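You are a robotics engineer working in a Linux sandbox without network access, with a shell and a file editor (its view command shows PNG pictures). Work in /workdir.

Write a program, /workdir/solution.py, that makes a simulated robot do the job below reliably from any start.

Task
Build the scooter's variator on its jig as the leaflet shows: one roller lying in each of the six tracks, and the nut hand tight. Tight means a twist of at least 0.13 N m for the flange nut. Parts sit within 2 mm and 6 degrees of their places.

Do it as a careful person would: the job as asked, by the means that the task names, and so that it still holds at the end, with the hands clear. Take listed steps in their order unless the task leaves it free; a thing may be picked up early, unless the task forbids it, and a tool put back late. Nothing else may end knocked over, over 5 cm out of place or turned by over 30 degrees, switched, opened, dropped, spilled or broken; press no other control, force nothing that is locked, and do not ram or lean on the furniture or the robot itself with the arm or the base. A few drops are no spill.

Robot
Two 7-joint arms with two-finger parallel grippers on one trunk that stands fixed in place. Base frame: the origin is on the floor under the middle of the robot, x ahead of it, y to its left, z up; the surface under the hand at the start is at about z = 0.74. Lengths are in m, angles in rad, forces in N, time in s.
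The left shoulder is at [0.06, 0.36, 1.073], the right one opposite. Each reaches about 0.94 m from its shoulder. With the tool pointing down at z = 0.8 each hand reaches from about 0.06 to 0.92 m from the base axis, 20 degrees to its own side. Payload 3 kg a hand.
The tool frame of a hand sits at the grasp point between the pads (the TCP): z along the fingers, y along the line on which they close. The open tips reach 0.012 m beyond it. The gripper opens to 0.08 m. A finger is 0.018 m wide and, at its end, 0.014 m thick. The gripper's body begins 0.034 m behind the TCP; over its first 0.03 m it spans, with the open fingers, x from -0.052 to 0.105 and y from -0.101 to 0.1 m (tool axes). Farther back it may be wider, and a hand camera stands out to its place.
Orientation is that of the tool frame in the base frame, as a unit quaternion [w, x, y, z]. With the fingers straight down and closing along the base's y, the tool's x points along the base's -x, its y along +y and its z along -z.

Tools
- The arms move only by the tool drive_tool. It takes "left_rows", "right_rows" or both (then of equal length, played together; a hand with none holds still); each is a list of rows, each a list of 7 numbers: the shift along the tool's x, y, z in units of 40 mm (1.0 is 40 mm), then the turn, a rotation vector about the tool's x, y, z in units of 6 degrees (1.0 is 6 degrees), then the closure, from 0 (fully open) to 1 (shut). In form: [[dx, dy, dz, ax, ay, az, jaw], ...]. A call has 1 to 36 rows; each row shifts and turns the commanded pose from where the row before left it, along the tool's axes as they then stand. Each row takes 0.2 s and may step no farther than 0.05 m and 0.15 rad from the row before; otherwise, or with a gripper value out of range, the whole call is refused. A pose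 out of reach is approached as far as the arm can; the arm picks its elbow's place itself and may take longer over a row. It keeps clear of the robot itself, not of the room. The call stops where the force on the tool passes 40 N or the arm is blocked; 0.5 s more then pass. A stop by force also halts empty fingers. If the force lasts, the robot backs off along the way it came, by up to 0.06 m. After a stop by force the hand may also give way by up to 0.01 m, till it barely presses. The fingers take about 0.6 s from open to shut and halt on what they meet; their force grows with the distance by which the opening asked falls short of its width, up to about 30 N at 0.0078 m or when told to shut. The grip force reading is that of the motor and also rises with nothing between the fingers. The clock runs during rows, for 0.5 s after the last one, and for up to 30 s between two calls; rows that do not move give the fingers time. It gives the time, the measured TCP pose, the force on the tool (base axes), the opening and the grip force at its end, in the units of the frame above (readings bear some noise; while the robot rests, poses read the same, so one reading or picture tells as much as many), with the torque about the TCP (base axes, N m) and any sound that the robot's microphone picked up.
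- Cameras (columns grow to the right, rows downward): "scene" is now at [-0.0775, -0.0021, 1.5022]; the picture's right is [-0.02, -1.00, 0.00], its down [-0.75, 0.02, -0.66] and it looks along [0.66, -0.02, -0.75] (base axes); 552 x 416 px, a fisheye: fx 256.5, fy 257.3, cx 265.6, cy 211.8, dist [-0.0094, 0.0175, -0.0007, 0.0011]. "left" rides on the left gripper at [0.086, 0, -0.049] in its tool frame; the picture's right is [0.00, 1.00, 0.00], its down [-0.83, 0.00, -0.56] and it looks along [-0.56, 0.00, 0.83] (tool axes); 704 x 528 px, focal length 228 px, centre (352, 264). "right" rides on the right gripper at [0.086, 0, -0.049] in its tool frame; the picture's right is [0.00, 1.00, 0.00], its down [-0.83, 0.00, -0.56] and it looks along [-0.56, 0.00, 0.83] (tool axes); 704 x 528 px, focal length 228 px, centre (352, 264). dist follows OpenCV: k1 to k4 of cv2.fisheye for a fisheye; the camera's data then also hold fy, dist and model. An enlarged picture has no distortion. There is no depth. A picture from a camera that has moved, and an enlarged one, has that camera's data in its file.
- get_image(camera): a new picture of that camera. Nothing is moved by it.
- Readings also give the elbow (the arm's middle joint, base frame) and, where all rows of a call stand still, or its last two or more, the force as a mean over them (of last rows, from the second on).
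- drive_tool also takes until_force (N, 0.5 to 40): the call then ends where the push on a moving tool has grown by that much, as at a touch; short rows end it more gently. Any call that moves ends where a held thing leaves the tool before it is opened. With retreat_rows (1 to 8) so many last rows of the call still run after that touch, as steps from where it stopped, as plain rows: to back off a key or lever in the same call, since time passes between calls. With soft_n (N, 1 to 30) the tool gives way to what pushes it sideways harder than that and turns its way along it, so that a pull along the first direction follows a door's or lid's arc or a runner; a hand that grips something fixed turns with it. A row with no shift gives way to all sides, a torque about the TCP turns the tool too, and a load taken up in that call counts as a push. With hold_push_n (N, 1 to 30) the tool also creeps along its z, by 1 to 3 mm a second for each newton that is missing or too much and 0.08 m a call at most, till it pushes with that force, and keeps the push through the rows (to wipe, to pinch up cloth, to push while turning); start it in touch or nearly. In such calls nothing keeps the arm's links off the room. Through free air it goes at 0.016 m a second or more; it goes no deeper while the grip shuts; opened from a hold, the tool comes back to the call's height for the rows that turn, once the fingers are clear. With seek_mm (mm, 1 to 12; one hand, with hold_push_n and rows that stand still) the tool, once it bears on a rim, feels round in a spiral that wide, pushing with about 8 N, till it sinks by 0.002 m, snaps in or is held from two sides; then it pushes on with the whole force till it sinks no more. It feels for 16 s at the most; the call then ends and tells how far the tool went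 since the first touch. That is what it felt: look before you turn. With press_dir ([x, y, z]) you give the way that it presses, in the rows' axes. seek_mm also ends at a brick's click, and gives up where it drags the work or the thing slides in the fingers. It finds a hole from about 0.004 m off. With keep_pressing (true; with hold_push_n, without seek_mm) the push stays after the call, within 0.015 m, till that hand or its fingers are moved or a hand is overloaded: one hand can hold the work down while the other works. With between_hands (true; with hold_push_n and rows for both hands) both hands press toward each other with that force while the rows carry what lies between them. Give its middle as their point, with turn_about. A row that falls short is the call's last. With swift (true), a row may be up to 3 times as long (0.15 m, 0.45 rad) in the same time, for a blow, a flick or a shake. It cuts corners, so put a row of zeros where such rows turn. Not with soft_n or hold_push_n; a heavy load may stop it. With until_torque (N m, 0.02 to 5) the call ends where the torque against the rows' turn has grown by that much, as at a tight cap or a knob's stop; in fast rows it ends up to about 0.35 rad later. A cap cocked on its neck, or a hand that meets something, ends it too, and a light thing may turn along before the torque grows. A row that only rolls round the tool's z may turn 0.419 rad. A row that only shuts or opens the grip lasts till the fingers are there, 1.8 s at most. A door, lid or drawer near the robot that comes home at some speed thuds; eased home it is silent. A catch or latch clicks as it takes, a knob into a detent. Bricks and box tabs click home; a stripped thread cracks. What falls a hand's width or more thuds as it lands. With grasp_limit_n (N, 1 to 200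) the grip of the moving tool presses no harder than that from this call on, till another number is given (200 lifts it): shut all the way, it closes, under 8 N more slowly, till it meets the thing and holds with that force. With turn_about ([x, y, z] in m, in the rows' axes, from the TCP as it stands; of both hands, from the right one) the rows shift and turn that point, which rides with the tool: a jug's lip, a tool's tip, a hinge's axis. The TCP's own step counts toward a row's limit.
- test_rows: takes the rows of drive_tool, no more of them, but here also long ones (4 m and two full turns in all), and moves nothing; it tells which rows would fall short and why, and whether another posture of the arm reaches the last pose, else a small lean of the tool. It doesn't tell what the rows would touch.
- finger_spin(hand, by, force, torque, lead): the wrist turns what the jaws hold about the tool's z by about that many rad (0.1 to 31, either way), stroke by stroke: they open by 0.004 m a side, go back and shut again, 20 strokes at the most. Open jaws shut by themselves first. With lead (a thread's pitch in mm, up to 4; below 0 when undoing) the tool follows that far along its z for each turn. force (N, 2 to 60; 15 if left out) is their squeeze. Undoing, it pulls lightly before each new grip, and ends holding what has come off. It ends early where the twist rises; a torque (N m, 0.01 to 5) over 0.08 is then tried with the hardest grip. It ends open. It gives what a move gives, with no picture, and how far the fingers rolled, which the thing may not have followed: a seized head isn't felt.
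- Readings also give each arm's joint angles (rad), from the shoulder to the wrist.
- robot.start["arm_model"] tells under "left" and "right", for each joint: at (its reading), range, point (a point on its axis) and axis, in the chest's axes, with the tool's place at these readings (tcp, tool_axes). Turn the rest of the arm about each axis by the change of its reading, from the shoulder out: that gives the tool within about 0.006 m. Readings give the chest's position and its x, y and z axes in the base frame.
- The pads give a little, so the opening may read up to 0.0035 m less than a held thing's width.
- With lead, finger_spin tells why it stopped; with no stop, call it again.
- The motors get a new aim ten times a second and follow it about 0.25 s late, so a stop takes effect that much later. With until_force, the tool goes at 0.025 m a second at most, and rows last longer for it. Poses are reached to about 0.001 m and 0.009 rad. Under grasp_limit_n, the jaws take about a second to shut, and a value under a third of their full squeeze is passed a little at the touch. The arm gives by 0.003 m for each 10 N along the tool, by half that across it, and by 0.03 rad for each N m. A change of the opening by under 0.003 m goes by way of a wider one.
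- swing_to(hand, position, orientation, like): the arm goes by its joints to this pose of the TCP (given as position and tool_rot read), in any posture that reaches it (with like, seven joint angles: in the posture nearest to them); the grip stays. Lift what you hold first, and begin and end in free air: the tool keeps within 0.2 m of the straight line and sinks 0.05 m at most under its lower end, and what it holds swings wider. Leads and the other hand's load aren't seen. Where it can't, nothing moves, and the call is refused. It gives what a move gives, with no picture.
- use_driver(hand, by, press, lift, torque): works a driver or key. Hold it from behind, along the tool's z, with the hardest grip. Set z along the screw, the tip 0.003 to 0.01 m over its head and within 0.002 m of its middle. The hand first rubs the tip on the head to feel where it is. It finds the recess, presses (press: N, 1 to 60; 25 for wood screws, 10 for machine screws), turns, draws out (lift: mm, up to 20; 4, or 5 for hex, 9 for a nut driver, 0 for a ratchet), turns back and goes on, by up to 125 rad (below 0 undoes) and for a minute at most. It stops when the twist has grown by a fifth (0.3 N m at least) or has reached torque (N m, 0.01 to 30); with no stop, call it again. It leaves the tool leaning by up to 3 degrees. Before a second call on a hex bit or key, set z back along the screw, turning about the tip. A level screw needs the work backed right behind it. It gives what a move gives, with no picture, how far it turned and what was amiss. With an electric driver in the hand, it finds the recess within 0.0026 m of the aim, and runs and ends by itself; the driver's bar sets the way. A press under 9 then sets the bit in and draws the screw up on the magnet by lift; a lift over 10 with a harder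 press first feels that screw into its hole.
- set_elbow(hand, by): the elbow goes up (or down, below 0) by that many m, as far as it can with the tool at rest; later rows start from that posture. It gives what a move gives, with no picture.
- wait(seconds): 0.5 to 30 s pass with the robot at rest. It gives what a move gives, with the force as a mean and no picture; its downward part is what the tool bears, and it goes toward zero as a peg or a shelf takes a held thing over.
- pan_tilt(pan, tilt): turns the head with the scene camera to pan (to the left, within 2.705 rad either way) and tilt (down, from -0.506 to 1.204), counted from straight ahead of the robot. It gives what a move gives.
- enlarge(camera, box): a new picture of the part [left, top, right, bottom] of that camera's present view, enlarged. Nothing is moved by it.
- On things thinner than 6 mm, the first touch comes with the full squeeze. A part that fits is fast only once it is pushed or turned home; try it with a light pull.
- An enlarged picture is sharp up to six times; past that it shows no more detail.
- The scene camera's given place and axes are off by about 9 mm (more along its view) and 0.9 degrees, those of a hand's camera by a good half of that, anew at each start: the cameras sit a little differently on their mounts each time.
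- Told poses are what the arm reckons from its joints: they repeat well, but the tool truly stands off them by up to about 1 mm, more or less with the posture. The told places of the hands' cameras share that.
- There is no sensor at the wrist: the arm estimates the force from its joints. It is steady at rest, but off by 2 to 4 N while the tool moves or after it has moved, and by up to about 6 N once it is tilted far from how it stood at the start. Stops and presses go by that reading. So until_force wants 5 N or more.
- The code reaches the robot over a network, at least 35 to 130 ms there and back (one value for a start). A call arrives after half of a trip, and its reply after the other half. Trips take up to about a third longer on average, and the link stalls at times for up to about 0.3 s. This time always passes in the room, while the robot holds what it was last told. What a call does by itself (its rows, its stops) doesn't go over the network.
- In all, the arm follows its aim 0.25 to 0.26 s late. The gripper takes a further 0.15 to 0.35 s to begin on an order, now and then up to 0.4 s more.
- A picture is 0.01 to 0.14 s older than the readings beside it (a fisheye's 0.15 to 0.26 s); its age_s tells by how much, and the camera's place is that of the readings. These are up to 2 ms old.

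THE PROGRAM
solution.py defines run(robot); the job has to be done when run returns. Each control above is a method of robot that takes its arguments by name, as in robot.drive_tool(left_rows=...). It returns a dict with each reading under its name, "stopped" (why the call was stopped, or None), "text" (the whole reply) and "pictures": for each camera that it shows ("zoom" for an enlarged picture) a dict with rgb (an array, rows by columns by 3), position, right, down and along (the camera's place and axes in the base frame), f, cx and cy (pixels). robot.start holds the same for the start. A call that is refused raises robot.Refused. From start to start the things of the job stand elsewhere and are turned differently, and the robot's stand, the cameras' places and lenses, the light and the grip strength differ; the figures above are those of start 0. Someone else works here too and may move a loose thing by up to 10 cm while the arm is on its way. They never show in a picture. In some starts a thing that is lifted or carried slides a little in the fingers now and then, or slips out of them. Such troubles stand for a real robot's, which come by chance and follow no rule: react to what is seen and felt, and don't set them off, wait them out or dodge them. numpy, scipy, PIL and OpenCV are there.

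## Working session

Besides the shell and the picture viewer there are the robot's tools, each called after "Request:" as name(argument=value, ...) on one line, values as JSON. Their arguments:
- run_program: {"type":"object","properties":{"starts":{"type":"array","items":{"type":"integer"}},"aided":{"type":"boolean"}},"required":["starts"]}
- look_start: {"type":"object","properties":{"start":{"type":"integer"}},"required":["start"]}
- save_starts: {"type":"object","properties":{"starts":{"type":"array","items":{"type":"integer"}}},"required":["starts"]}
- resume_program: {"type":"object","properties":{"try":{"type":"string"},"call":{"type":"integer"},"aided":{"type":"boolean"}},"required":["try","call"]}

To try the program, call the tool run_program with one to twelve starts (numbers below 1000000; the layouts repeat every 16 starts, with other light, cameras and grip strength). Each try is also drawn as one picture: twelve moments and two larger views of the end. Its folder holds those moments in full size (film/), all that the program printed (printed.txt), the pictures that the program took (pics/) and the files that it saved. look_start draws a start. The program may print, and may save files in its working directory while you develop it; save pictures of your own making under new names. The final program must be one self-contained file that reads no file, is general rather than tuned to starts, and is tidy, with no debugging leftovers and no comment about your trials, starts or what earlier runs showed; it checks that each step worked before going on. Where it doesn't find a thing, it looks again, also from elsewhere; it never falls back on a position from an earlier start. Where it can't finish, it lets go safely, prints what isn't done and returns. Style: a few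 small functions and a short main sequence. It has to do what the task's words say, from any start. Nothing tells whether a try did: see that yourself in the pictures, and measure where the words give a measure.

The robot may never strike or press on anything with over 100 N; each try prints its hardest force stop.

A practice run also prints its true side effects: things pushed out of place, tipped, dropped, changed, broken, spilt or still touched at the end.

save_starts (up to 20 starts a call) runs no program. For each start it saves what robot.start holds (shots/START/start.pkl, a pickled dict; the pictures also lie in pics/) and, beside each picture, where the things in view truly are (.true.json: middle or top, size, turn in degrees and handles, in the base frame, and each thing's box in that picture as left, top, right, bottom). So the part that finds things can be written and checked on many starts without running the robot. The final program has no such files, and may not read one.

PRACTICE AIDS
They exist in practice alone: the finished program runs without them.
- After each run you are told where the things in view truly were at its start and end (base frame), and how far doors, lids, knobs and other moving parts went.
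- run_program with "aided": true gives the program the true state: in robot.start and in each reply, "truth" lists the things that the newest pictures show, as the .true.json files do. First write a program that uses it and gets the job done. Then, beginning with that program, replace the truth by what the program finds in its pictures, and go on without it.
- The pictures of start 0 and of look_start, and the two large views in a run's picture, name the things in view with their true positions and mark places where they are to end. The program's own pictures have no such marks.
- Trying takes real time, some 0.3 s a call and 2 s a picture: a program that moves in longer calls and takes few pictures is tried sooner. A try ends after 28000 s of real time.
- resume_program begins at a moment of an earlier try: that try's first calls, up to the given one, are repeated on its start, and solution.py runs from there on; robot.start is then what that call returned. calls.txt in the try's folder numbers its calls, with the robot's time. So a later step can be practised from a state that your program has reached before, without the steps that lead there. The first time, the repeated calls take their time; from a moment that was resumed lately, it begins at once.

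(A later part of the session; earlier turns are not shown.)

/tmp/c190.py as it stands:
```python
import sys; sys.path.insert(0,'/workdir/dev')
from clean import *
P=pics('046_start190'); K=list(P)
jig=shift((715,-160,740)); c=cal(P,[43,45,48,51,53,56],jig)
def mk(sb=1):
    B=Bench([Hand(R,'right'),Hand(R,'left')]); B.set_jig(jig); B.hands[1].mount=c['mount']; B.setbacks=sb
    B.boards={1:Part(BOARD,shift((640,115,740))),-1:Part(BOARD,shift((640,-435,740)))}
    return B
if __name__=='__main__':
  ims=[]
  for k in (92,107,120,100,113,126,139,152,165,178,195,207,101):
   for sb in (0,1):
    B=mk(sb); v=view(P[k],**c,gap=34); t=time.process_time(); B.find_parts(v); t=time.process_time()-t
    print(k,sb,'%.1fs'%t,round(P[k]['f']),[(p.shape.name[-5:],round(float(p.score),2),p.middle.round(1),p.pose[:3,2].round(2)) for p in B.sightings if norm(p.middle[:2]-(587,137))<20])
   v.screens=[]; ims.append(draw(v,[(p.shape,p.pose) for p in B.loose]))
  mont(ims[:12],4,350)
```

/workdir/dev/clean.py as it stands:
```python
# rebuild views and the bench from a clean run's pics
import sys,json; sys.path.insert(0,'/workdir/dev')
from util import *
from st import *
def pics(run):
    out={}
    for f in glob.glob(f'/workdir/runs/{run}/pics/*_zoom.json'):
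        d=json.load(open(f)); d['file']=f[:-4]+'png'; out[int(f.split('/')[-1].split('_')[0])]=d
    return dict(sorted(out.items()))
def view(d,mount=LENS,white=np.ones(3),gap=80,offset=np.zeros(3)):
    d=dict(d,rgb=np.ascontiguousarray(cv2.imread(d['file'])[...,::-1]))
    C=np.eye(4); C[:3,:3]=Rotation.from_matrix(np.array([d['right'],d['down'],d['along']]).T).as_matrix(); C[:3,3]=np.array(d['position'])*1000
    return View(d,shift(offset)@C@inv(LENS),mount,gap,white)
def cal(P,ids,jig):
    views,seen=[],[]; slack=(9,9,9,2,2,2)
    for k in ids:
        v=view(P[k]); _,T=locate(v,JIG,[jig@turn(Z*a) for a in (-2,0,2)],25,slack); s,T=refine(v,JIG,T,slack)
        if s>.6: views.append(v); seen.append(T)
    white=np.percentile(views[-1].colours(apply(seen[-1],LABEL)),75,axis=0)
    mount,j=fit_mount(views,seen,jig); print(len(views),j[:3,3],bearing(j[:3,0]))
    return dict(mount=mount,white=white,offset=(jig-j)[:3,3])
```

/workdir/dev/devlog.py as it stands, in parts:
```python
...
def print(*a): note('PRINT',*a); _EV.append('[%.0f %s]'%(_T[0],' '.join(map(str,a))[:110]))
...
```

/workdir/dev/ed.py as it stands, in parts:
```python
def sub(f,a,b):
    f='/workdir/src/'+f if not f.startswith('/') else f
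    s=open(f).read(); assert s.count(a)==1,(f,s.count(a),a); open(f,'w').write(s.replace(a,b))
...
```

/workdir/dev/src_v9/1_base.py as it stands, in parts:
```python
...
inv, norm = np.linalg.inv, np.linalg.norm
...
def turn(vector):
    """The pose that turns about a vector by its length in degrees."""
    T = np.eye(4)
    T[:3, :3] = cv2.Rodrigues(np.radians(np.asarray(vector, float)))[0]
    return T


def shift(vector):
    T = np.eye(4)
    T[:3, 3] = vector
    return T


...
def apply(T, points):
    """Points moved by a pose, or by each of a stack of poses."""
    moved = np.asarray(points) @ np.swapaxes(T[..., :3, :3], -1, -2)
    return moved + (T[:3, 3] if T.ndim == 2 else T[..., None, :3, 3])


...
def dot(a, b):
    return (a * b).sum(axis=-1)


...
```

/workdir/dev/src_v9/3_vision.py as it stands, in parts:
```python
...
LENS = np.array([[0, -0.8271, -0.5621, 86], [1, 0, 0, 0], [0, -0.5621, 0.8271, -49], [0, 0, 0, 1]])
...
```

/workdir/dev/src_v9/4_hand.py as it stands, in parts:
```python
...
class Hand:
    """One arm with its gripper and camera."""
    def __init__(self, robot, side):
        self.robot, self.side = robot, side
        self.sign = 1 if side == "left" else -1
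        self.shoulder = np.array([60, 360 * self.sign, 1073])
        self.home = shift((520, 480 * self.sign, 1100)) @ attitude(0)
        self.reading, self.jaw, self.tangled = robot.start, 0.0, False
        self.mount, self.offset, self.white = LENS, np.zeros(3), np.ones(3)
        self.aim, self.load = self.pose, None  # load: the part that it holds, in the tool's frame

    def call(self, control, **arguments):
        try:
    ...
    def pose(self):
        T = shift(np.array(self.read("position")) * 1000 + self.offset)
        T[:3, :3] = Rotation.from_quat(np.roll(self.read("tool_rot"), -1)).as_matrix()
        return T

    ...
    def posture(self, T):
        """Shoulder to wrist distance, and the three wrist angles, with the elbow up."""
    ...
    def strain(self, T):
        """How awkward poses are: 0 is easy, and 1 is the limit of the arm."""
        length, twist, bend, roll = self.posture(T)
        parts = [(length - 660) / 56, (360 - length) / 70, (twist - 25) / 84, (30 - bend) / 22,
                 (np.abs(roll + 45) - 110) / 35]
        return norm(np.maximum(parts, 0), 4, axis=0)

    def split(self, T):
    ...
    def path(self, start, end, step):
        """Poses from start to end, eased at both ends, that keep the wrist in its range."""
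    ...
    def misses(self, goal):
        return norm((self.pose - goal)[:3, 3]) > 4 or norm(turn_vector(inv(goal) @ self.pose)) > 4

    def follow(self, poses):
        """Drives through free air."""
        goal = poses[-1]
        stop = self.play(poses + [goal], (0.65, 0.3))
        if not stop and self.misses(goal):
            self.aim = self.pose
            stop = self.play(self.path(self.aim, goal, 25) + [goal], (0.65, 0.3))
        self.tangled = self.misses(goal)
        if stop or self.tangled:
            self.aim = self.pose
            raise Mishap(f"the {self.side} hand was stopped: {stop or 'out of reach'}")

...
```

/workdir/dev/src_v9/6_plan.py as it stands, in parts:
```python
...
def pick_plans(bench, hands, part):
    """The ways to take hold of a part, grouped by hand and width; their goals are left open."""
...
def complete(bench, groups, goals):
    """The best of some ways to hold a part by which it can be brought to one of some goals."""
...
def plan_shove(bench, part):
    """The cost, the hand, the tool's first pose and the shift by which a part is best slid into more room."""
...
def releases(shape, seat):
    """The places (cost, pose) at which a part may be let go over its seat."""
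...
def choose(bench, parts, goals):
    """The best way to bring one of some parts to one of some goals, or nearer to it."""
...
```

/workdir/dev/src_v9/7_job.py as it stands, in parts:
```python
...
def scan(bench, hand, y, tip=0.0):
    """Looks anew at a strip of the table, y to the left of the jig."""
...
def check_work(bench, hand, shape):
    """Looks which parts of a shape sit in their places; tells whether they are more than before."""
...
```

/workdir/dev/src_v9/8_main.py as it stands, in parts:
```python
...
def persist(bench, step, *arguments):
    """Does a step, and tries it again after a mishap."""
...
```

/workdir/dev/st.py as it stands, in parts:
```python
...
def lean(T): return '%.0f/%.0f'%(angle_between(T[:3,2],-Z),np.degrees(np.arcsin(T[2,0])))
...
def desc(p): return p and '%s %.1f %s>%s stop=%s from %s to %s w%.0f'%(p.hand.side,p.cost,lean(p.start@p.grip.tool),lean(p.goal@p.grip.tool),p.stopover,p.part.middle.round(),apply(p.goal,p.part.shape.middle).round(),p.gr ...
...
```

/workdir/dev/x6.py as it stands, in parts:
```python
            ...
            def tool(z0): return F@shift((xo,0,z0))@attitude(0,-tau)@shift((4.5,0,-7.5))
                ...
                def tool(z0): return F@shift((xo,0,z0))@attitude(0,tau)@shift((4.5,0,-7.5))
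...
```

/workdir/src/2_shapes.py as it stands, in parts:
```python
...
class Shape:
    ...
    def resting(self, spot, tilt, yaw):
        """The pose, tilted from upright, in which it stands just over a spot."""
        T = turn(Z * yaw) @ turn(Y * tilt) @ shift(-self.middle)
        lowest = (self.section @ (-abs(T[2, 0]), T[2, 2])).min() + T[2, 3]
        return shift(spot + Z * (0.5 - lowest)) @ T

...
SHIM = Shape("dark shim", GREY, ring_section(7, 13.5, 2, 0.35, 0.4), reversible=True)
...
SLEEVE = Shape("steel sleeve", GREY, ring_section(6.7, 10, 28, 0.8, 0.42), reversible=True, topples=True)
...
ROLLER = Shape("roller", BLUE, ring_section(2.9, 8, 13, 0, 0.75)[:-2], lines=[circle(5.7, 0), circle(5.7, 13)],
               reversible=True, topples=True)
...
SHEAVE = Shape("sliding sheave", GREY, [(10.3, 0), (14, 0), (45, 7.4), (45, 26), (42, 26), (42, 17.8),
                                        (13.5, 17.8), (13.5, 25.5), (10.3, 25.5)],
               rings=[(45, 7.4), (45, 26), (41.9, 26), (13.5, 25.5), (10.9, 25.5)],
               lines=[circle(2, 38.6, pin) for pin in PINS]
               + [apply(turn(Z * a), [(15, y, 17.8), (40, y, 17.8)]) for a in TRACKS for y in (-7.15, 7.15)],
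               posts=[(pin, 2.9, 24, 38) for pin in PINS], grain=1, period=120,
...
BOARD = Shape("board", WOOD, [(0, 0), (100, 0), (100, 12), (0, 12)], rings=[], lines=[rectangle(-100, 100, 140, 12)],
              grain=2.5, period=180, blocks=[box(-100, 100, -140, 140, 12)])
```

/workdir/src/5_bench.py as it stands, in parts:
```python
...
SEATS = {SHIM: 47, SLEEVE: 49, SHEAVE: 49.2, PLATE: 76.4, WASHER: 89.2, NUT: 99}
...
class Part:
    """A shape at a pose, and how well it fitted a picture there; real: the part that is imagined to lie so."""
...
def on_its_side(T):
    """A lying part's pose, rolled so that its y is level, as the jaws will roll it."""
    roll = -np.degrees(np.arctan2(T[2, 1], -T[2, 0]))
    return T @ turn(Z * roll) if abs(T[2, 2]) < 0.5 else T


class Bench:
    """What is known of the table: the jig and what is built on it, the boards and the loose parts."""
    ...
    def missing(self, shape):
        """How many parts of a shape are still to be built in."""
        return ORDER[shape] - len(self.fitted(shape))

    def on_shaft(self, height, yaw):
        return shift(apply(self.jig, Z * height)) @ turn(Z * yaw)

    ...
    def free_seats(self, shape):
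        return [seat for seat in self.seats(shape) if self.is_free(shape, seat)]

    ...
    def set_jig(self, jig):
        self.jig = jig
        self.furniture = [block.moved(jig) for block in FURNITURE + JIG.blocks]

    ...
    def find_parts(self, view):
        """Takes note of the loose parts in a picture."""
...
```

View /tmp/m.png

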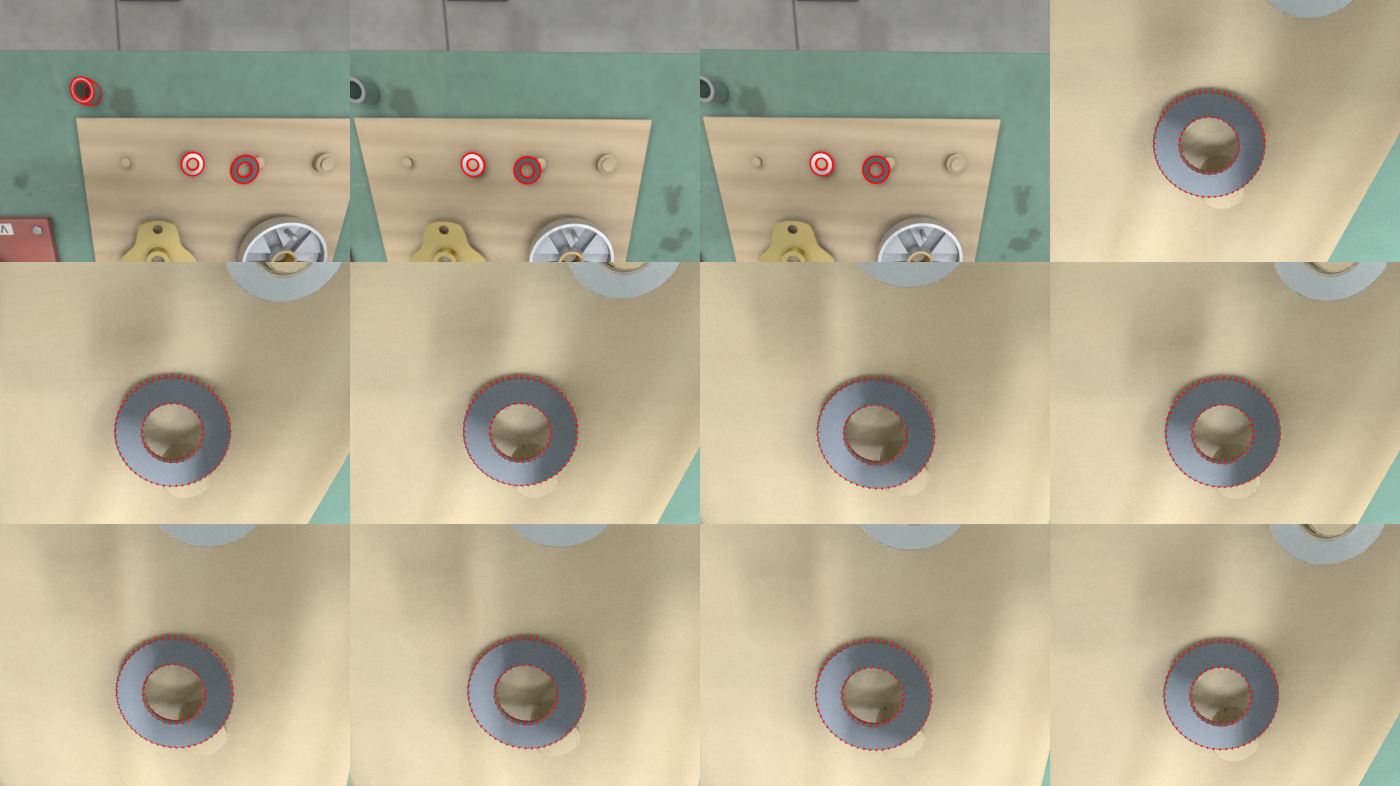

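```bash
cd /workdir && export OMP_NUM_THREADS=1 && cat > /tmp/c190b.py <<'EOF'
import sys; sys.path.insert(0,'/tmp')
from c190 import *
cr=cal(P,K[2:8],jig)
print((inv(LENS)@c['mount'])[:3,3],(inv(LENS)@cr['mount'])[:3,3])
for k in (100,113,139,195):
    B=mk(1); B.hands[0].mount=cr['mount']; v=view(P[k],**cr,gap=34); B.find_parts(v)
    print(k,v.tool[:3,3],lean(v.tool),[(p.shape.name[-5:],round(float(p.score),2),p.middle.round(1),p.pose[:3,2].round(2)) for p in B.sightings if norm(p.middle[:2]-(587,137))<20])
    B.find_parts(view(P[92],**c))
    B.sightings=[p for p in B.sightings if not (p.shape is SHIM and p.pose[2,2]>.99)]
    part=[p for p in B.loose if p.shape is SHIM]
    goals=[pl for seat in B.free_seats(SHIM) for pl in releases(SHIM,seat)]
    for hs in (B.hands[:1],B.hands[1:]):
        p=complete(B,pick_plans(B,hs,part[0]),goals); print('   ',desc(p), p and apply(inv(p.grip.tool),SHIM.middle), p and (p.start@p.grip.tool)[:3,1])
EOF
python3 /tmp/c190b.py
```

```text
6 [ 714.31 -158.35  739.65] 1.0263063675225446
6 [ 715.29 -160.48  741.34] 0.3125386106871542
[-4.57  4.15 -4.97] [-2.58 -6.37  1.51]
100 [584.57 133.21 826.94] 0/-0 [(' shim', 0.68, array([587. , 137.3, 757.3]), array([ 0.11, -0.33,  0.94])), ('asher', 0.45, array([590.1, 124.9, 772.6]), array([ 0.17, -0.55,  0.81]))]
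    right 4.3 0/-0>20/20 stop=False from [587. 137. 757.] to [ 715. -160.  813.] w27 [2.08 0.   7.28] [-0.95 -0.31  0.  ]
    left 6.6 0/0>20/-20 stop=False from [587. 137. 757.] to [ 715. -160.  813.] w27 [-0.08  0.    7.28] [ 0.95  0.31 -0.  ]
113 [585.57 135.65 821.14] 0/0 [(' shim', 0.64, array([587.1, 137.2, 757.4]), array([ 0.11, -0.33,  0.94])), ('asher', 0.48, array([590.7, 124.9, 772.5]), array([ 0.14, -0.56,  0.82]))]
    right 7.5 2/-0>20/20 stop=False from [587. 137. 757.] to [ 715. -160.  813.] w27 [-8.07  0.   11.49] [-0.97 -0.25  0.03]
    left 10.3 2/0>20/-20 stop=False from [587. 137. 757.] to [ 715. -160.  813.] w27 [ 8.07  0.   11.49] [ 0.97  0.25 -0.03]
139 [585.54 132.39 820.52] 0/0 [(' shim', 0.69, array([586.8, 137.3, 757.4]), array([ 0.11, -0.34,  0.93])), ('asher', 0.5, array([586.7, 124.6, 771.6]), array([-0.01, -0.54,  0.84]))]
    right 7.6 2/-1>20/20 stop=False from [587. 137. 757.] to [ 715. -160.  813.] w27 [-8.07  0.   11.49] [-0.97 -0.24  0.03]
    left 10.3 2/1>20/-20 stop=False from [587. 137. 757.] to [ 715. -160.  813.] w27 [ 8.07  0.   11.49] [ 0.97  0.24 -0.03]
195 [587.91 133.15 823.18] 0/-0 [(' shim', 0.67, array([586.7, 137.4, 757.5]), array([ 0.11, -0.34,  0.94])), ('asher', 0.5, array([587. , 124.6, 772.2]), array([ 0.08, -0.57,  0.82]))]
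    right 4.6 1/-1>20/20 stop=False from [587. 137. 758.] to [ 715. -160.  813.] w27 [2.08 0.   7.28] [-0.96 -0.27  0.01]
    left 6.8 1/1>20/-20 stop=False from [587. 137. 758.] to [ 715. -160.  813.] w27 [-0.08  0.    7.28] [ 0.96  0.27 -0.01]
```

```bash
cd /workdir && export OMP_NUM_THREADS=1 && python3 - <<'EOF'
import sys; sys.path.insert(0,'dev')
from ed import sub,cut
sub('4_hand.py','''        self.aim, self.load = self.pose, None  # load: the part that it holds, in the tool's frame
''','''        self.aim, self.load = self.pose, None  # load: the part that it holds, in the tool's frame
        self.balks = []  # the poses that it has failed to reach
''')
sub('4_hand.py','''        return norm(np.maximum(parts, 0), 4, axis=0)
''','''        balks = sum((norm((T - balk)[..., :3, 3], axis=-1) < 100) & (dot(T, balk)[..., :3].sum(-1) > 0)
                    for balk in self.balks)
        return norm(np.maximum(parts, 0), 4, axis=0) + 0.15 * balks
'''.replace("(dot(T, balk)[..., :3].sum(-1) > 0)","(norm((T - balk)[..., :3, :3], axis=(-2, -1)) < 0.9)"))
sub('4_hand.py','''        self.tangled = self.misses(goal)
''','''        self.tangled = self.misses(goal)
        self.balks += [goal] * (self.tangled and not stop)
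''')
EOF
sed -n '/def strain/,/def split/p' src/4_hand.py; awk 'length>120{print FILENAME": "FNR}' src/*.py; cat dev/mk.sh
cat > /tmp/c197c.py <<'EOF'
import sys; sys.path.insert(0,'/tmp')
from c197 import *
cl=cal(P,[44,46,49,52,54,57],jig)
open('/workdir/dev/body197.py','w').write('''
def body(robot):
    B=Bench([Hand(robot,'right'),Hand(robot,'left')]); B.set_jig(shift((715,-10,740)))
    for h,c in zip(B.hands,%r):
        h.mount,h.white,h.offset=[np.array(x) for x in c]; h.aim=h.pose; h.jaw=1-h.gap/80
    B.boards={-1:Part(BOARD,shift((640,-285,740))),1:Part(BOARD,shift((627,264,740))@turn(Z*-5))}
    B.built=[Part(s,B.on_shaft(SEATS[s],164)) for s in (SHIM,SLEEVE,SHEAVE)]
    seats=B.seats(ROLLER)
    for xy in ((695,-5),(710,11),(700,-25),(736,-16)):
        B.built.append(Part(ROLLER,min(seats,key=lambda T:norm(apply(T,ROLLER.middle)[:2]-xy))))
    for y in (-225,-375): scan(B,B.hands[0],y)
    check_work(B,B.hands[0],ROLLER)
    while B.missing(ROLLER): persist(B,build_in,ROLLER)
'''%[[x[k].tolist() for k in ('mount','white','offset')] for x in (c,cl)])
B=mk()
for k in K:
    if 182<=k<241 and P[k]['position'][1]<-0.15:
        B.sightings=[]; B.find_parts(view(P[k],**c)); print(k,round(P[k]['f']),[(p.shape.name,round(p.score,2),p.middle.round()) for p in B.loose if p.shape is ROLLER])
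for n in range(6):
    B2=mk(); B2.hands=B.hands; B2.setbacks=min(n,1)
    B2.find_parts(view(P[277],**c))
    B2.sightings.append(Part(ROLLER,on_its_side(ROLLER.resting(np.array([743,-368,750.5]),90,-102+90)),.6))
    parts=[p for p in B2.loose if p.shape is ROLLER]
    goals=[pl for seat in B2.free_seats(ROLLER) for pl in releases(ROLLER,seat)]
    p=choose(B2,parts,goals); print(n,desc(p))
    if p: g=p.start@p.grip.tool@shift(-Z*60); print(np.round(p.hand.posture(g))); p.hand.balks.append(g)
    else:
        for part in parts: cost,h,tool,way=plan_shove(B2,part); print('  shove',part.middle,cost,way,h and (h.side,lean(tool),np.round(h.posture(tool))))
        break
EOF
python3 /tmp/c197c.py
```

```text
    def strain(self, T):
        """How awkward poses are: 0 is easy, and 1 is the limit of the arm."""
        length, twist, bend, roll = self.posture(T)
        parts = [(length - 660) / 56, (360 - length) / 70, (twist - 25) / 84, (30 - bend) / 22,
                 (np.abs(roll + 45) - 110) / 35]
        balks = sum((norm((T - balk)[..., :3, 3], axis=-1) < 100) & (norm((T - balk)[..., :3, :3], axis=(-2, -1)) < 0.9)
                    for balk in self.balks)
        return norm(np.maximum(parts, 0), 4, axis=0) + 0.15 * balks

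    def split(self, T):
#!/bin/bash
cd /workdir; cat src/[1-8]_*.py dev/devlog.py "$@" > solution.py; python3 -m py_compile solution.py; date
6 [715.53 -10.92 740.55] 0.10065324936377132
5 [714.37 -10.02 740.75] -0.03867935315581757
182 815 [('roller', np.float64(0.57), array([ 750., -216.,  748.]))]
209 1365 [('roller', np.float64(0.78), array([ 549., -372.,  760.]))]
225 1365 [('roller', np.float64(0.73), array([ 710., -422.,  760.]))]
0 right 23.3 15/15>15/15 stop=True from [ 743. -368.  759.] to [575.   5. 748.] w17
[ 530.    1.   18. -181.]
1 None
  shove [ 759.92 -213.03  748.22] 11.319409669456851 [24.  0.  0.] ('right', '10/10', array([619.,  14.,  45., -66.]))
  shove [ 743. -368.  759.] inf None None
```

```bash
cd /workdir && python3 - <<'EOF'
import sys; sys.path.insert(0,'dev')
from ed import sub
sub('4_hand.py','''        balks = sum((norm((T - balk)[..., :3, 3], axis=-1) < 100) & (norm((T - balk)[..., :3, :3], axis=(-2, -1)) < 0.9)
                    for balk in self.balks)
        return norm(np.maximum(parts, 0), 4, axis=0) + 0.15 * balks
''','''        balks = sum(norm((T - balk) * (1, 1, 1, 0.007), axis=(-2, -1)) < 1 for balk in self.balks)
        return norm(np.maximum(parts, 0), 4, axis=0) + 0.15 * balks
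''')
sub('4_hand.py','''        """How awkward poses are: 0 is easy, and 1 is the limit of the arm."""''','''        """How awkward poses are: 0 is easy, and 1 is the limit of the arm. Those near a balk count as harder."""''')
EOF
dev/mk.sh dev/body197.py
```

```text
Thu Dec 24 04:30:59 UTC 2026
```

Request:
resume_program(try="046_start197", call=213)

```text
start 197: the program ran to its end; ended at 424 s after 1 calls; force stops 0; side effects: none; picture: runs/047_start197/film.png
truly, at the start (base frame, m): dark shim middle [0.576, 0.369, 0.763], turned -95.0 degrees; steel sleeve middle [0.664, 0.109, 0.754], turned -98.0 degrees; sliding sheave middle [0.566, 0.456, 0.759], turned 163.0 degrees; ramp plate middle [0.658, 0.196, 0.77], turned -95.0 degrees; bright washer middle [0.565, 0.239, 0.763], turned -95.0 degrees; roller weight middle [0.618, -0.02, 0.748], turned -26.0 degrees; roller weight middle [0.548, -0.372, 0.76], turned -48.0 degrees; roller weight middle [0.648, -0.349, 0.76], turned 177.0 degrees; roller weight middle [0.75, -0.216, 0.748], turned -153.0 degrees; roller weight middle [0.507, -0.226, 0.748], turned 7.0 degrees; roller weight middle [0.71, -0.422, 0.76], turned 6.0 degrees; guide bush middle [0.493, -0.269, 0.747], turned 57.0 degrees; guide bush middle [0.499, -0.005, 0.747], turned -47.0 degrees; guide bush middle [0.507, -0.378, 0.747], turned -116.0 degrees; flange nut middle [0.705, 0.414, 0.75], turned 176.0 degrees; sheave board middle [0.627, 0.264, 0.753], turned -95.0 degrees
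truly, at the end (base frame, m): dark shim middle [0.715, -0.01, 0.788], turned 131.0 degrees; steel sleeve middle [0.715, -0.01, 0.803], turned -54.0 degrees; sliding sheave middle [0.715, -0.01, 0.808], turned 153.0 degrees; ramp plate middle [0.658, 0.196, 0.77], turned -95.0 degrees; bright washer middle [0.565, 0.239, 0.763], turned -95.0 degrees; roller weight middle [0.696, -0.001, 0.807], turned 153.0 degrees; roller weight middle [0.714, 0.012, 0.807], turned 94.0 degrees; roller weight middle [0.743, -0.368, 0.759], turned -102.0 degrees; roller weight middle [0.76, -0.213, 0.748], turned -159.0 degrees; roller weight middle [0.697, -0.021, 0.807], turned -147.0 degrees; roller weight middle [0.735, -0.02, 0.807], turned -26.0 degrees; guide bush middle [0.493, -0.269, 0.747], turned 57.0 degrees; guide bush middle [0.499, -0.005, 0.747], turned -47.0 degrees; guide bush middle [0.507, -0.378, 0.747], turned -116.0 degrees; flange nut middle [0.705, 0.414, 0.75], turned 176.0 degrees; roller board middle [0.64, -0.285, 0.749], turned -90.0 degrees
sim 424 real 2 cpu 1 ~~~~~~~~~^^^^^^^^^^^^^^^^^^^^^^^^^^^^^^^^^
  File "solution.py", line 674, in travel
    self.follow(self.route(goal, blocks, land))
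    ~~~~~~~~~~~^^^^^^^^^^^^^^^^^^^^^^^^^^^^^^^^
  File "solution.py", line 630, in follow
    self.balks += [goal] * (self.tangled and not stop)
                  ~~~~~~~^~~~~~~~~~~~~~~~~~~~~~~~~~~~~
TypeError: can't multiply sequence by non-int of type 'numpy.bool'
```

```bash
cd /workdir && python3 - <<'EOF'
import sys; sys.path.insert(0,'dev')
from ed import sub
sub('4_hand.py','''        self.balks += [goal] * (self.tangled and not stop)
''','''        if self.tangled and not stop:
            self.balks.append(goal)
''')
EOF
sed -i 's/SEATS\[s\],164/SEATS[s],153/; s/((695,-5),(710,11),(700,-25),(736,-16))/((696,-1),(714,12),(697,-21),(735,-20))/' dev/body197.py; dev/mk.sh dev/body197.py
```

```text
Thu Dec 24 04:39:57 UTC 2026
```

Request:
resume_program(try="046_start197", call=213)

```text
start 197: the program ran to its end; ended at 698 s after 96 calls; force stops 0; side effects: none; picture: runs/048_start197/film.png
truly, at the start (base frame, m): dark shim middle [0.576, 0.369, 0.763], turned -95.0 degrees; steel sleeve middle [0.664, 0.109, 0.754], turned -98.0 degrees; sliding sheave middle [0.566, 0.456, 0.759], turned 163.0 degrees; ramp plate middle [0.658, 0.196, 0.77], turned -95.0 degrees; bright washer middle [0.565, 0.239, 0.763], turned -95.0 degrees; roller weight middle [0.618, -0.02, 0.748], turned -26.0 degrees; roller weight middle [0.548, -0.372, 0.76], turned -48.0 degrees; roller weight middle [0.648, -0.349, 0.76], turned 177.0 degrees; roller weight middle [0.75, -0.216, 0.748], turned -153.0 degrees; roller weight middle [0.507, -0.226, 0.748], turned 7.0 degrees; roller weight middle [0.71, -0.422, 0.76], turned 6.0 degrees; guide bush middle [0.493, -0.269, 0.747], turned 57.0 degrees; guide bush middle [0.499, -0.005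, 0.747], turned -47.0 degrees; guide bush middle [0.507, -0.378, 0.747], turned -116.0 degrees; flange nut middle [0.705, 0.414, 0.75], turned 176.0 degrees; sheave board middle [0.627, 0.264, 0.753], turned -95.0 degrees
truly, at the end (base frame, m): steel sleeve middle [0.715, -0.01, 0.803], turned -40.0 degrees; sliding sheave middle [0.716, -0.01, 0.808], turned 167.0 degrees; ramp plate middle [0.658, 0.196, 0.77], turned -95.0 degrees; bright washer middle [0.565, 0.239, 0.763], turned -95.0 degrees; roller weight middle [0.695, -0.005, 0.807], turned 167.0 degrees; roller weight middle [0.709, 0.011, 0.807], turned 108.0 degrees; roller weight middle [0.743, -0.368, 0.759], turned -102.0 degrees; roller weight middle [0.76, -0.213, 0.748], turned -159.0 degrees; roller weight middle [0.701, -0.025, 0.807], turned -131.0 degrees; roller weight middle [0.737, -0.014, 0.807], turned -12.0 degrees; guide bush middle [0.493, -0.269, 0.747], turned 57.0 degrees; guide bush middle [0.499, -0.005, 0.747], turned -47.0 degrees; guide bush middle [0.507, -0.378, 0.747], turned -116.0 degrees; flange nut middle [0.705, 0.414, 0.75], turned 176.0 degrees; variator jig middle [0.715, -0.01, 0.792], turned -90.0 degrees; roller board middle [0.64, -0.285, 0.749], turned -90.0 degrees
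sim 698 real 363 cpu 56 stage-roller [443 Setback: the right hand was stopped: out of reach.] stage-roller [476 Setback: the right hand was stopped: out of reach.] turn stage-roller [526 Setback: the right hand was stopped: out of reach.] stage-roller [560 Setback: the right hand was stopped: out of reach.] stage-roller [596 Setback: the right hand was stopped: out of reach.] stage-roller [628 Setback: the right hand was stopped: out of reach.] stage-roller [665 Setback: the right hand was stopped: out of reach.] stage-roller [698 Setback: the right hand was stopped: out of reach.] ne 1777, in run
    try: (body if 'body' in globals() else _run)(robot)
         ~~~~~~~~~~~~~~~~~~~~~~~~~~~~~~~~~~~~~~~^^^^^^^
  File "solution.py", line 1806, in body
    while B.missing(ROLLER): persist(B,build_in,ROLLER)
                             ~~~~~~~^^^^^^^^^^^^^^^^^^^
  File "solution.py", line 1695, in persist
    raise Mishap("too many setbacks")
<run_path>.Mishap: too many setbacks
```

```bash
cd /workdir; grep -v "  fit\|  look" runs/048_start197/log.txt | cut -c1-250 | head -70
```

```text
 424.1 c1        r travel<scan<body 5 [ 581.7 -233.3  953. ] err [-0.51  0.31 -0.29] 0.3 gap 79.9 F [1.3 1.1 0.1] Mz 0.04 st 0.00 q 11 -2 45 15 3 7 m14  
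 424.1 c4    scan -225 cpu 0.71 [('bush', 0.66, 493, -268, 748), ('roller', 0.55, 759, -212, 748)]
 427.1 c5        r travel<scan<body 7 [ 582.  -383.7  952.8] err [-0.21 -0.09 -0.49] 0.3 gap 79.9 F [ 0.9  1.9 -1.7] Mz -0.04 st 0.00 q 4 0 44 -3 -6 5 m-3  
 427.1 c7    scan -375 cpu 0.42 [('bush', 0.67, 507, -378, 748)]
 433.6 c8        r travel<view_work<check_work 24 [689.3  41.1 888.5] err [-0.01  0.36 -0.11] 0.4 gap 44.9 F [ 0.5 -1.2 -0.7] Mz 0.05 st 0.22 q 17 -40 72 -63 27 52 m-68  
 433.6 c9    CHECK roller False missing 2 [([-17.6, -10.8, 66.8], 1.0), ([19.4, -8.7, 66.8], 1.0), ([-0.9, 22.3, 66.8], 1.0), ([-18.8, 10.6, 66.8], 1.0)] strays []
 433.6 c9    bring cpu 0.50
 433.6 c9    STATE 0
 433.6 c9    CHOOSE cpu 4.67 ('right', np.float64(36.9), array([ 759.23, -212.15,  747.9 ]), True)
 441.9 c10       r travel<inspect<fetch 10 [ 757.6 -143.4  997.9] err [ -8.32  20.14 -24.18] 3.5 gap 23.8 F [ 2.3  0.7 -2.2] Mz 0.08 st 1.06 q 4 -42 110 -78 27 69 m-77  
 442.9 c11       r travel<inspect<fetch 3 [ 758.2 -149.1 1003.3] err [ -7.72  14.44 -18.78] 2.9 gap 23.8 F [ 0.7  0.5 -1.3] Mz 0.07 st 1.06 q -5 -35 107 -78 29 65 m-77  
 442.9 c11   PRINT Setback: the right hand was stopped: out of reach.
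 448.0 c12       r retire<clear_hands<recover 22 [ 518.7 -479.5 1099.2] err [-1.33  0.52 -0.85] 0.2 gap 23.8 F [ 0.6  1.8 -0.3] Mz -0.03 st 0.00 q -14 -4 64 -12 1 -14 m-15  
 454.2 c14       l travel<scan<recover 19 [627.7  -7.4 959.5] err [ 1.35  0.07 -0.14] 0.3 gap 79.9 F [2.4 0.9 0.1] Mz 0.25 st 0.00 q 20 -6 70 36 16 35 m30  
 454.2 c16   scan 10.00 cpu 0.69 [('bush', 0.69, 499, -5, 748)]
 459.5 c17       l retire<park<view_work 19 [ 519.8  480.3 1099.5] err [-0.17  0.32 -0.55] 0.3 gap 79.9 F [0.4 1.1 0.2] Mz 0.05 st 0.00 q -2 -1 64 -14 -13 -14 m-15  
 466.2 c19       r travel<view_work<check_work 24 [687.4  41.  886.9] err [-1.91  0.26 -1.71] 0.3 gap 44.9 F [ 1.5 -1.3 -0.5] Mz 0.11 st 0.19 q 19 -42 72 -62 26 53 m-68  
 466.2 c20   CHECK roller False missing 2 [([-17.8, -10.6, 66.8], 1.0), ([19.2, -8.5, 66.8], 1.0), ([-1.2, 22.5, 66.8], 1.0), ([-19.1, 10.7, 66.8], 1.0)] strays []
 466.2 c20   bring cpu 0.48
 466.2 c20   STATE 1
 466.2 c20   CHOOSE cpu 4.27 ('right', np.float64(37.2), array([ 759.23, -212.15,  747.9 ]), True)
 474.3 c21       r travel<inspect<fetch 10 [ 757.4 -143.8  996.9] err [ -8.52  19.74 -25.18] 3.1 gap 23.8 F [ 3.   1.8 -2.1] Mz -0.12 st 1.21 q 0 -39 110 -79 28 70 m-76  
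 475.6 c22       r travel<inspect<fetch 3 [ 757.5 -148.3 1002.2] err [ -8.42  15.24 -19.88] 2.7 gap 23.8 F [ 0.8 -0.6 -3.2] Mz 0.02 st 1.21 q -4 -36 109 -79 29 67 m-77  
 475.6 c22   PRINT Setback: the right hand was stopped: out of reach.
 480.7 c23       r retire<clear_hands<recover 22 [ 519.  -479.7 1100.3] err [-1.03  0.32  0.25] 0.2 gap 23.8 F [0.6 1.3 0. ] Mz -0.02 st 0.00 q -18 -5 65 -11 5 -14 m-14  
 486.5 c25       l travel<scan<recover 19 [626.   -8.6 961.9] err [-0.35 -1.13  2.26] 0.1 gap 79.9 F [ 0.1  0.8 -0.7] Mz 0.26 st 0.00 q 19 -5 70 36 17 34 m30  
 486.5 c27   scan 10.00 cpu 0.67 [('bush', 0.7, 499, -5, 748)]
 493.3 c28       l travel<view_work<check_work 24 [681.1 -59.8 882.2] err [ 1.17 -0.09  1.43] 0.4 gap 44.9 F [-0.4  1.7  1.1] Mz -0.01 st 0.28 q 21 -44 73 -62 27 54 m-68  
 493.3 c29   CHECK roller False missing 2 [([-17.2, -11.7, 67.2], 1.0), ([19.8, -9.7, 67.3], 1.0), ([-0.4, 21.4, 67.3], 1.0), ([-18.4, 9.7, 67.3], 1.0)] strays []
 500.1 c30       l retire<park<turn_sheave 24 [ 518.7  479.8 1098.7] err [-1.27 -0.18 -1.35] 0.4 gap 44.9 F [ 0.3  1.3 -1.8] Mz 0.16 st 0.00 q 3 1 64 -15 -17 -14 m-15  
 506.6 c32       r travel<turn_sheave<bring_seat_near 21 [732.  -35.7 857.4] err [-1.82  1.91  0.87] 0.5 gap 12.9 F [ 0.9 -1.  -0.7] Mz 0.02 st 0.00 q 18 -17 56 -57 13 51 m-65  
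 508.6 c33       r feel<turn_sheave<bring_seat_near 7 [733.6 -37.4 830.7] err [-0.22  0.21 -0.83] 0.5 gap 12.9 F [ 0.6 -0.1  1.1] Mz -0.04 st 0.00 q 17 -17 54 -57 13 54 m-65  
 509.7 c34       r set_gap<turn_sheave<bring_seat_near 1 [733.7 -37.3 830.7] err [-0.12  0.31 -0.83] 0.4 gap 5.6 F [-0.4  0.8  1.1] Mz -0.05 st 0.00 q 17 -17 54 -57 13 54 m-65  
 511.3 c35       r turn_sheave<bring_seat_near<build_in 5 [740.  -32.1 830.8] err [-0.36 -0.1  -0.75] 0.5 gap 5.6 F [-2.9 -1.4 -0.4] Mz -0.03 st 0.12 q 17 -17 56 -57 14 56 m-65  
 512.5 c36       r set_gap<let_go<turn_sheave 1 [740.1 -32.1 830.8] err [-0.03 -0.03 -0.26] 0.4 gap 12.5 F [-0.9 -1.  -1. ] Mz -0.03 st 0.12 q 17 -17 56 -56 14 56 m-64  
 514.0 c37       r let_go<turn_sheave<bring_seat_near 4 [740.  -32.3 876.3] err [-0.13 -0.23  0.24] 0.4 gap 12.5 F [ 0.4  0.4 -2.5] Mz 0.00 st 0.10 q 18 -16 59 -57 14 52 m-64  
 516.4 c38       r travel<view_work<turn_sheave 9 [689.8  41.2 888.9] err [0.49 0.46 0.29] 0.2 gap 12.5 F [ 1.1 -0.9 -1.4] Mz -0.02 st 0.22 q 11 -36 70 -65 31 52 m-68  
 516.4 c39   TURNED 15.00 now -162.80
 516.4 c39   bring cpu 1.57
 516.4 c39   STATE 2
 516.4 c39   CHOOSE cpu 5.40 ('right', np.float64(36.4), array([ 759.23, -212.15,  747.9 ]), True)
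 525.4 c40       r travel<inspect<fetch 10 [ 757.5 -142.8  996.9] err [ -8.42  20.74 -25.18] 3.4 gap 23.8 F [ 1.2  0.8 -1.5] Mz 0.02 st 1.36 q -5 -34 110 -80 30 70 m-76  
 526.5 c41       r travel<inspect<fetch 3 [ 757.8 -148.7 1001.8] err [ -8.12  14.84 -20.28] 2.5 gap 23.8 F [ 0.8  0.1 -1.6] Mz 0.03 st 1.36 q -12 -29 107 -79 31 67 m-78  
 526.5 c41   PRINT Setback: the right hand was stopped: out of reach.
 531.5 c42       r retire<clear_hands<recover 22 [ 520.  -480.4 1101. ] err [-0.03 -0.38  0.95] 0.3 gap 23.8 F [ 0.5  1.9 -0.9] Mz 0.03 st 0.00 q -19 -5 65 -10 6 -14 m-15  
 537.9 c44       l travel<scan<recover 19 [625.8  -6.6 959. ] err [-0.55  0.87 -0.64] 0.3 gap 79.9 F [ 2.1  1.  -2.2] Mz 0.33 st 0.00 q 22 -7 70 37 14 35 m29  
 537.9 c46   scan 10.00 cpu 0.71 [('bush', 0.69, 499, -5, 748)]
 543.3 c47       l retire<park<view_work 19 [ 520.6  479.9 1100.1] err [ 0.63 -0.08  0.05] 0.3 gap 79.9 F [ 1.4  2.1 -0.4] Mz 0.12 st 0.00 q 0 0 64 -14 -15 -14 m-14  
 550.0 c49       r travel<view_work<check_work 24 [687.7  40.3 887. ] err [-1.61 -0.44 -1.61] 0.2 gap 44.6 F [-1. -2. -1.] Mz 0.24 st 0.19 q 19 -42 72 -62 26 52 m-68  
 550.0 c50   CHECK roller False missing 2 [([-14.2, -14.7, 67.1], 1.0), ([21.2, -3.7, 67.1], 1.0), ([-6.0, 21.5, 67.1], 1.0), ([-20.5, 5.8, 67.1], 1.0)] strays []
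 550.0 c50   bring cpu 0.48
 550.0 c50   STATE 3
 550.0 c50   CHOOSE cpu 4.85 ('right', np.float64(38.8), array([ 759.23, -212.15,  747.9 ]), True)
 558.7 c51       r travel<inspect<fetch 10 [ 758.1 -143.3  996.7] err [ -7.82  20.24 -25.38] 3.4 gap 23.8 F [ 1.7  0.9 -3.4] Mz -0.05 st 1.51 q 5 -43 110 -78 27 69 m-77  
 560.2 c52       r travel<inspect<fetch 3 [ 759.9 -153.8 1009.2] err [ -6.02   9.74 -12.88] 2.3 gap 23.8 F [ 0.9 -0.7 -2.9] Mz 0.01 st 1.51 q 0 -40 109 -78 28 67 m-77  
 560.2 c52   PRINT Setback: the right hand was stopped: out of reach.
 565.3 c53       r retire<clear_hands<recover 22 [ 521.5 -480.6 1100.2] err [ 1.47 -0.58  0.15] 0.4 gap 23.8 F [ 1.7  1.9 -0.6] Mz 0.00 st 0.00 q -12 -3 64 -12 -2 -14 m-15  
 570.9 c55       l travel<scan<recover 19 [627.3  -7.8 961.9] err [ 0.95 -0.33  2.26] 0.4 gap 79.9 F [ 0.3  0.7 -2.5] Mz 0.16 st 0.00 q 20 -6 69 36 16 35 m29  
 570.9 c57   scan 10.00 cpu 0.91 [('bush', 0.71, 500, -5, 748)]
 577.8 c58       l travel<view_work<check_work 24 [680.6 -59.5 881.8] err [0.67 0.21 1.03] 0.2 gap 44.9 F [ 1.6  0.7 -0.1] Mz 0.15 st 0.27 q 24 -47 74 -61 25 55 m-68  
 577.8 c59   CHECK roller False missing 2 [([-13.1, -15.8, 67.2], 1.0), ([22.3, -4.8, 67.3], 1.0), ([-4.9, 20.4, 67.3], 1.0), ([-19.5, 4.7, 67.3], 1.0)] strays []
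 577.8 c59   bring cpu 0.50
 577.8 c59   STATE 4
 577.8 c59   CHOOSE cpu 4.78 ('right', np.float64(38.0), array([ 759.23, -212.15,  747.9 ]), True)
 589.0 c60       l retire<park<inspect 24 [ 519.1  479.8 1099.5] err [-0.87 -0.18 -0.55] 0.4 gap 44.9 F [ 1.7  0.7 -1.1] Mz 0.29 st 0.00 q 4 1 64 -16 -19 -14 m-15  
 594.9 c62       r travel<inspect<fetch 22 [ 760.2 -168.9 1017.1] err [-5.72 -5.36 -4.98] 2.2 gap 23.8 F [ 1.2 -0.5 -0.6] Mz 0.18 st 1.66 q 11 -49 112 -76 24 66 m-75  
 595.7 c63       r travel<inspect<fetch 2 [ 760.2 -169.8 1017.9] err [-5.72 -6.26 -4.18] 2.0 gap 23.8 F [ 2.5  0.7 -0.7] Mz 0.11 st 1.66 q 6 -45 111 -75 25 65 m-75  
 595.7 c63   PRINT Setback: the right hand was stopped: out of reach.
 600.5 c64       r retire<clear_hands<recover 21 [ 520.4 -479.2 1100.1] err [0.37 0.82 0.05] 0.5 gap 23.8 F [ 0.6  2.3 -1.3] Mz -0.06 st 0.00 q -5 -1 65 -14 -9 -13 m-15  
 606.5 c66       l travel<scan<recover 19 [625.9  -6.6 957.1] err [-0.45  0.87 -2.54] 0.5 gap 79.9 F [-0.7  1.  -1.4] Mz 0.29 st 0.00 q 21 -7 69 37 15 35 m30  
```

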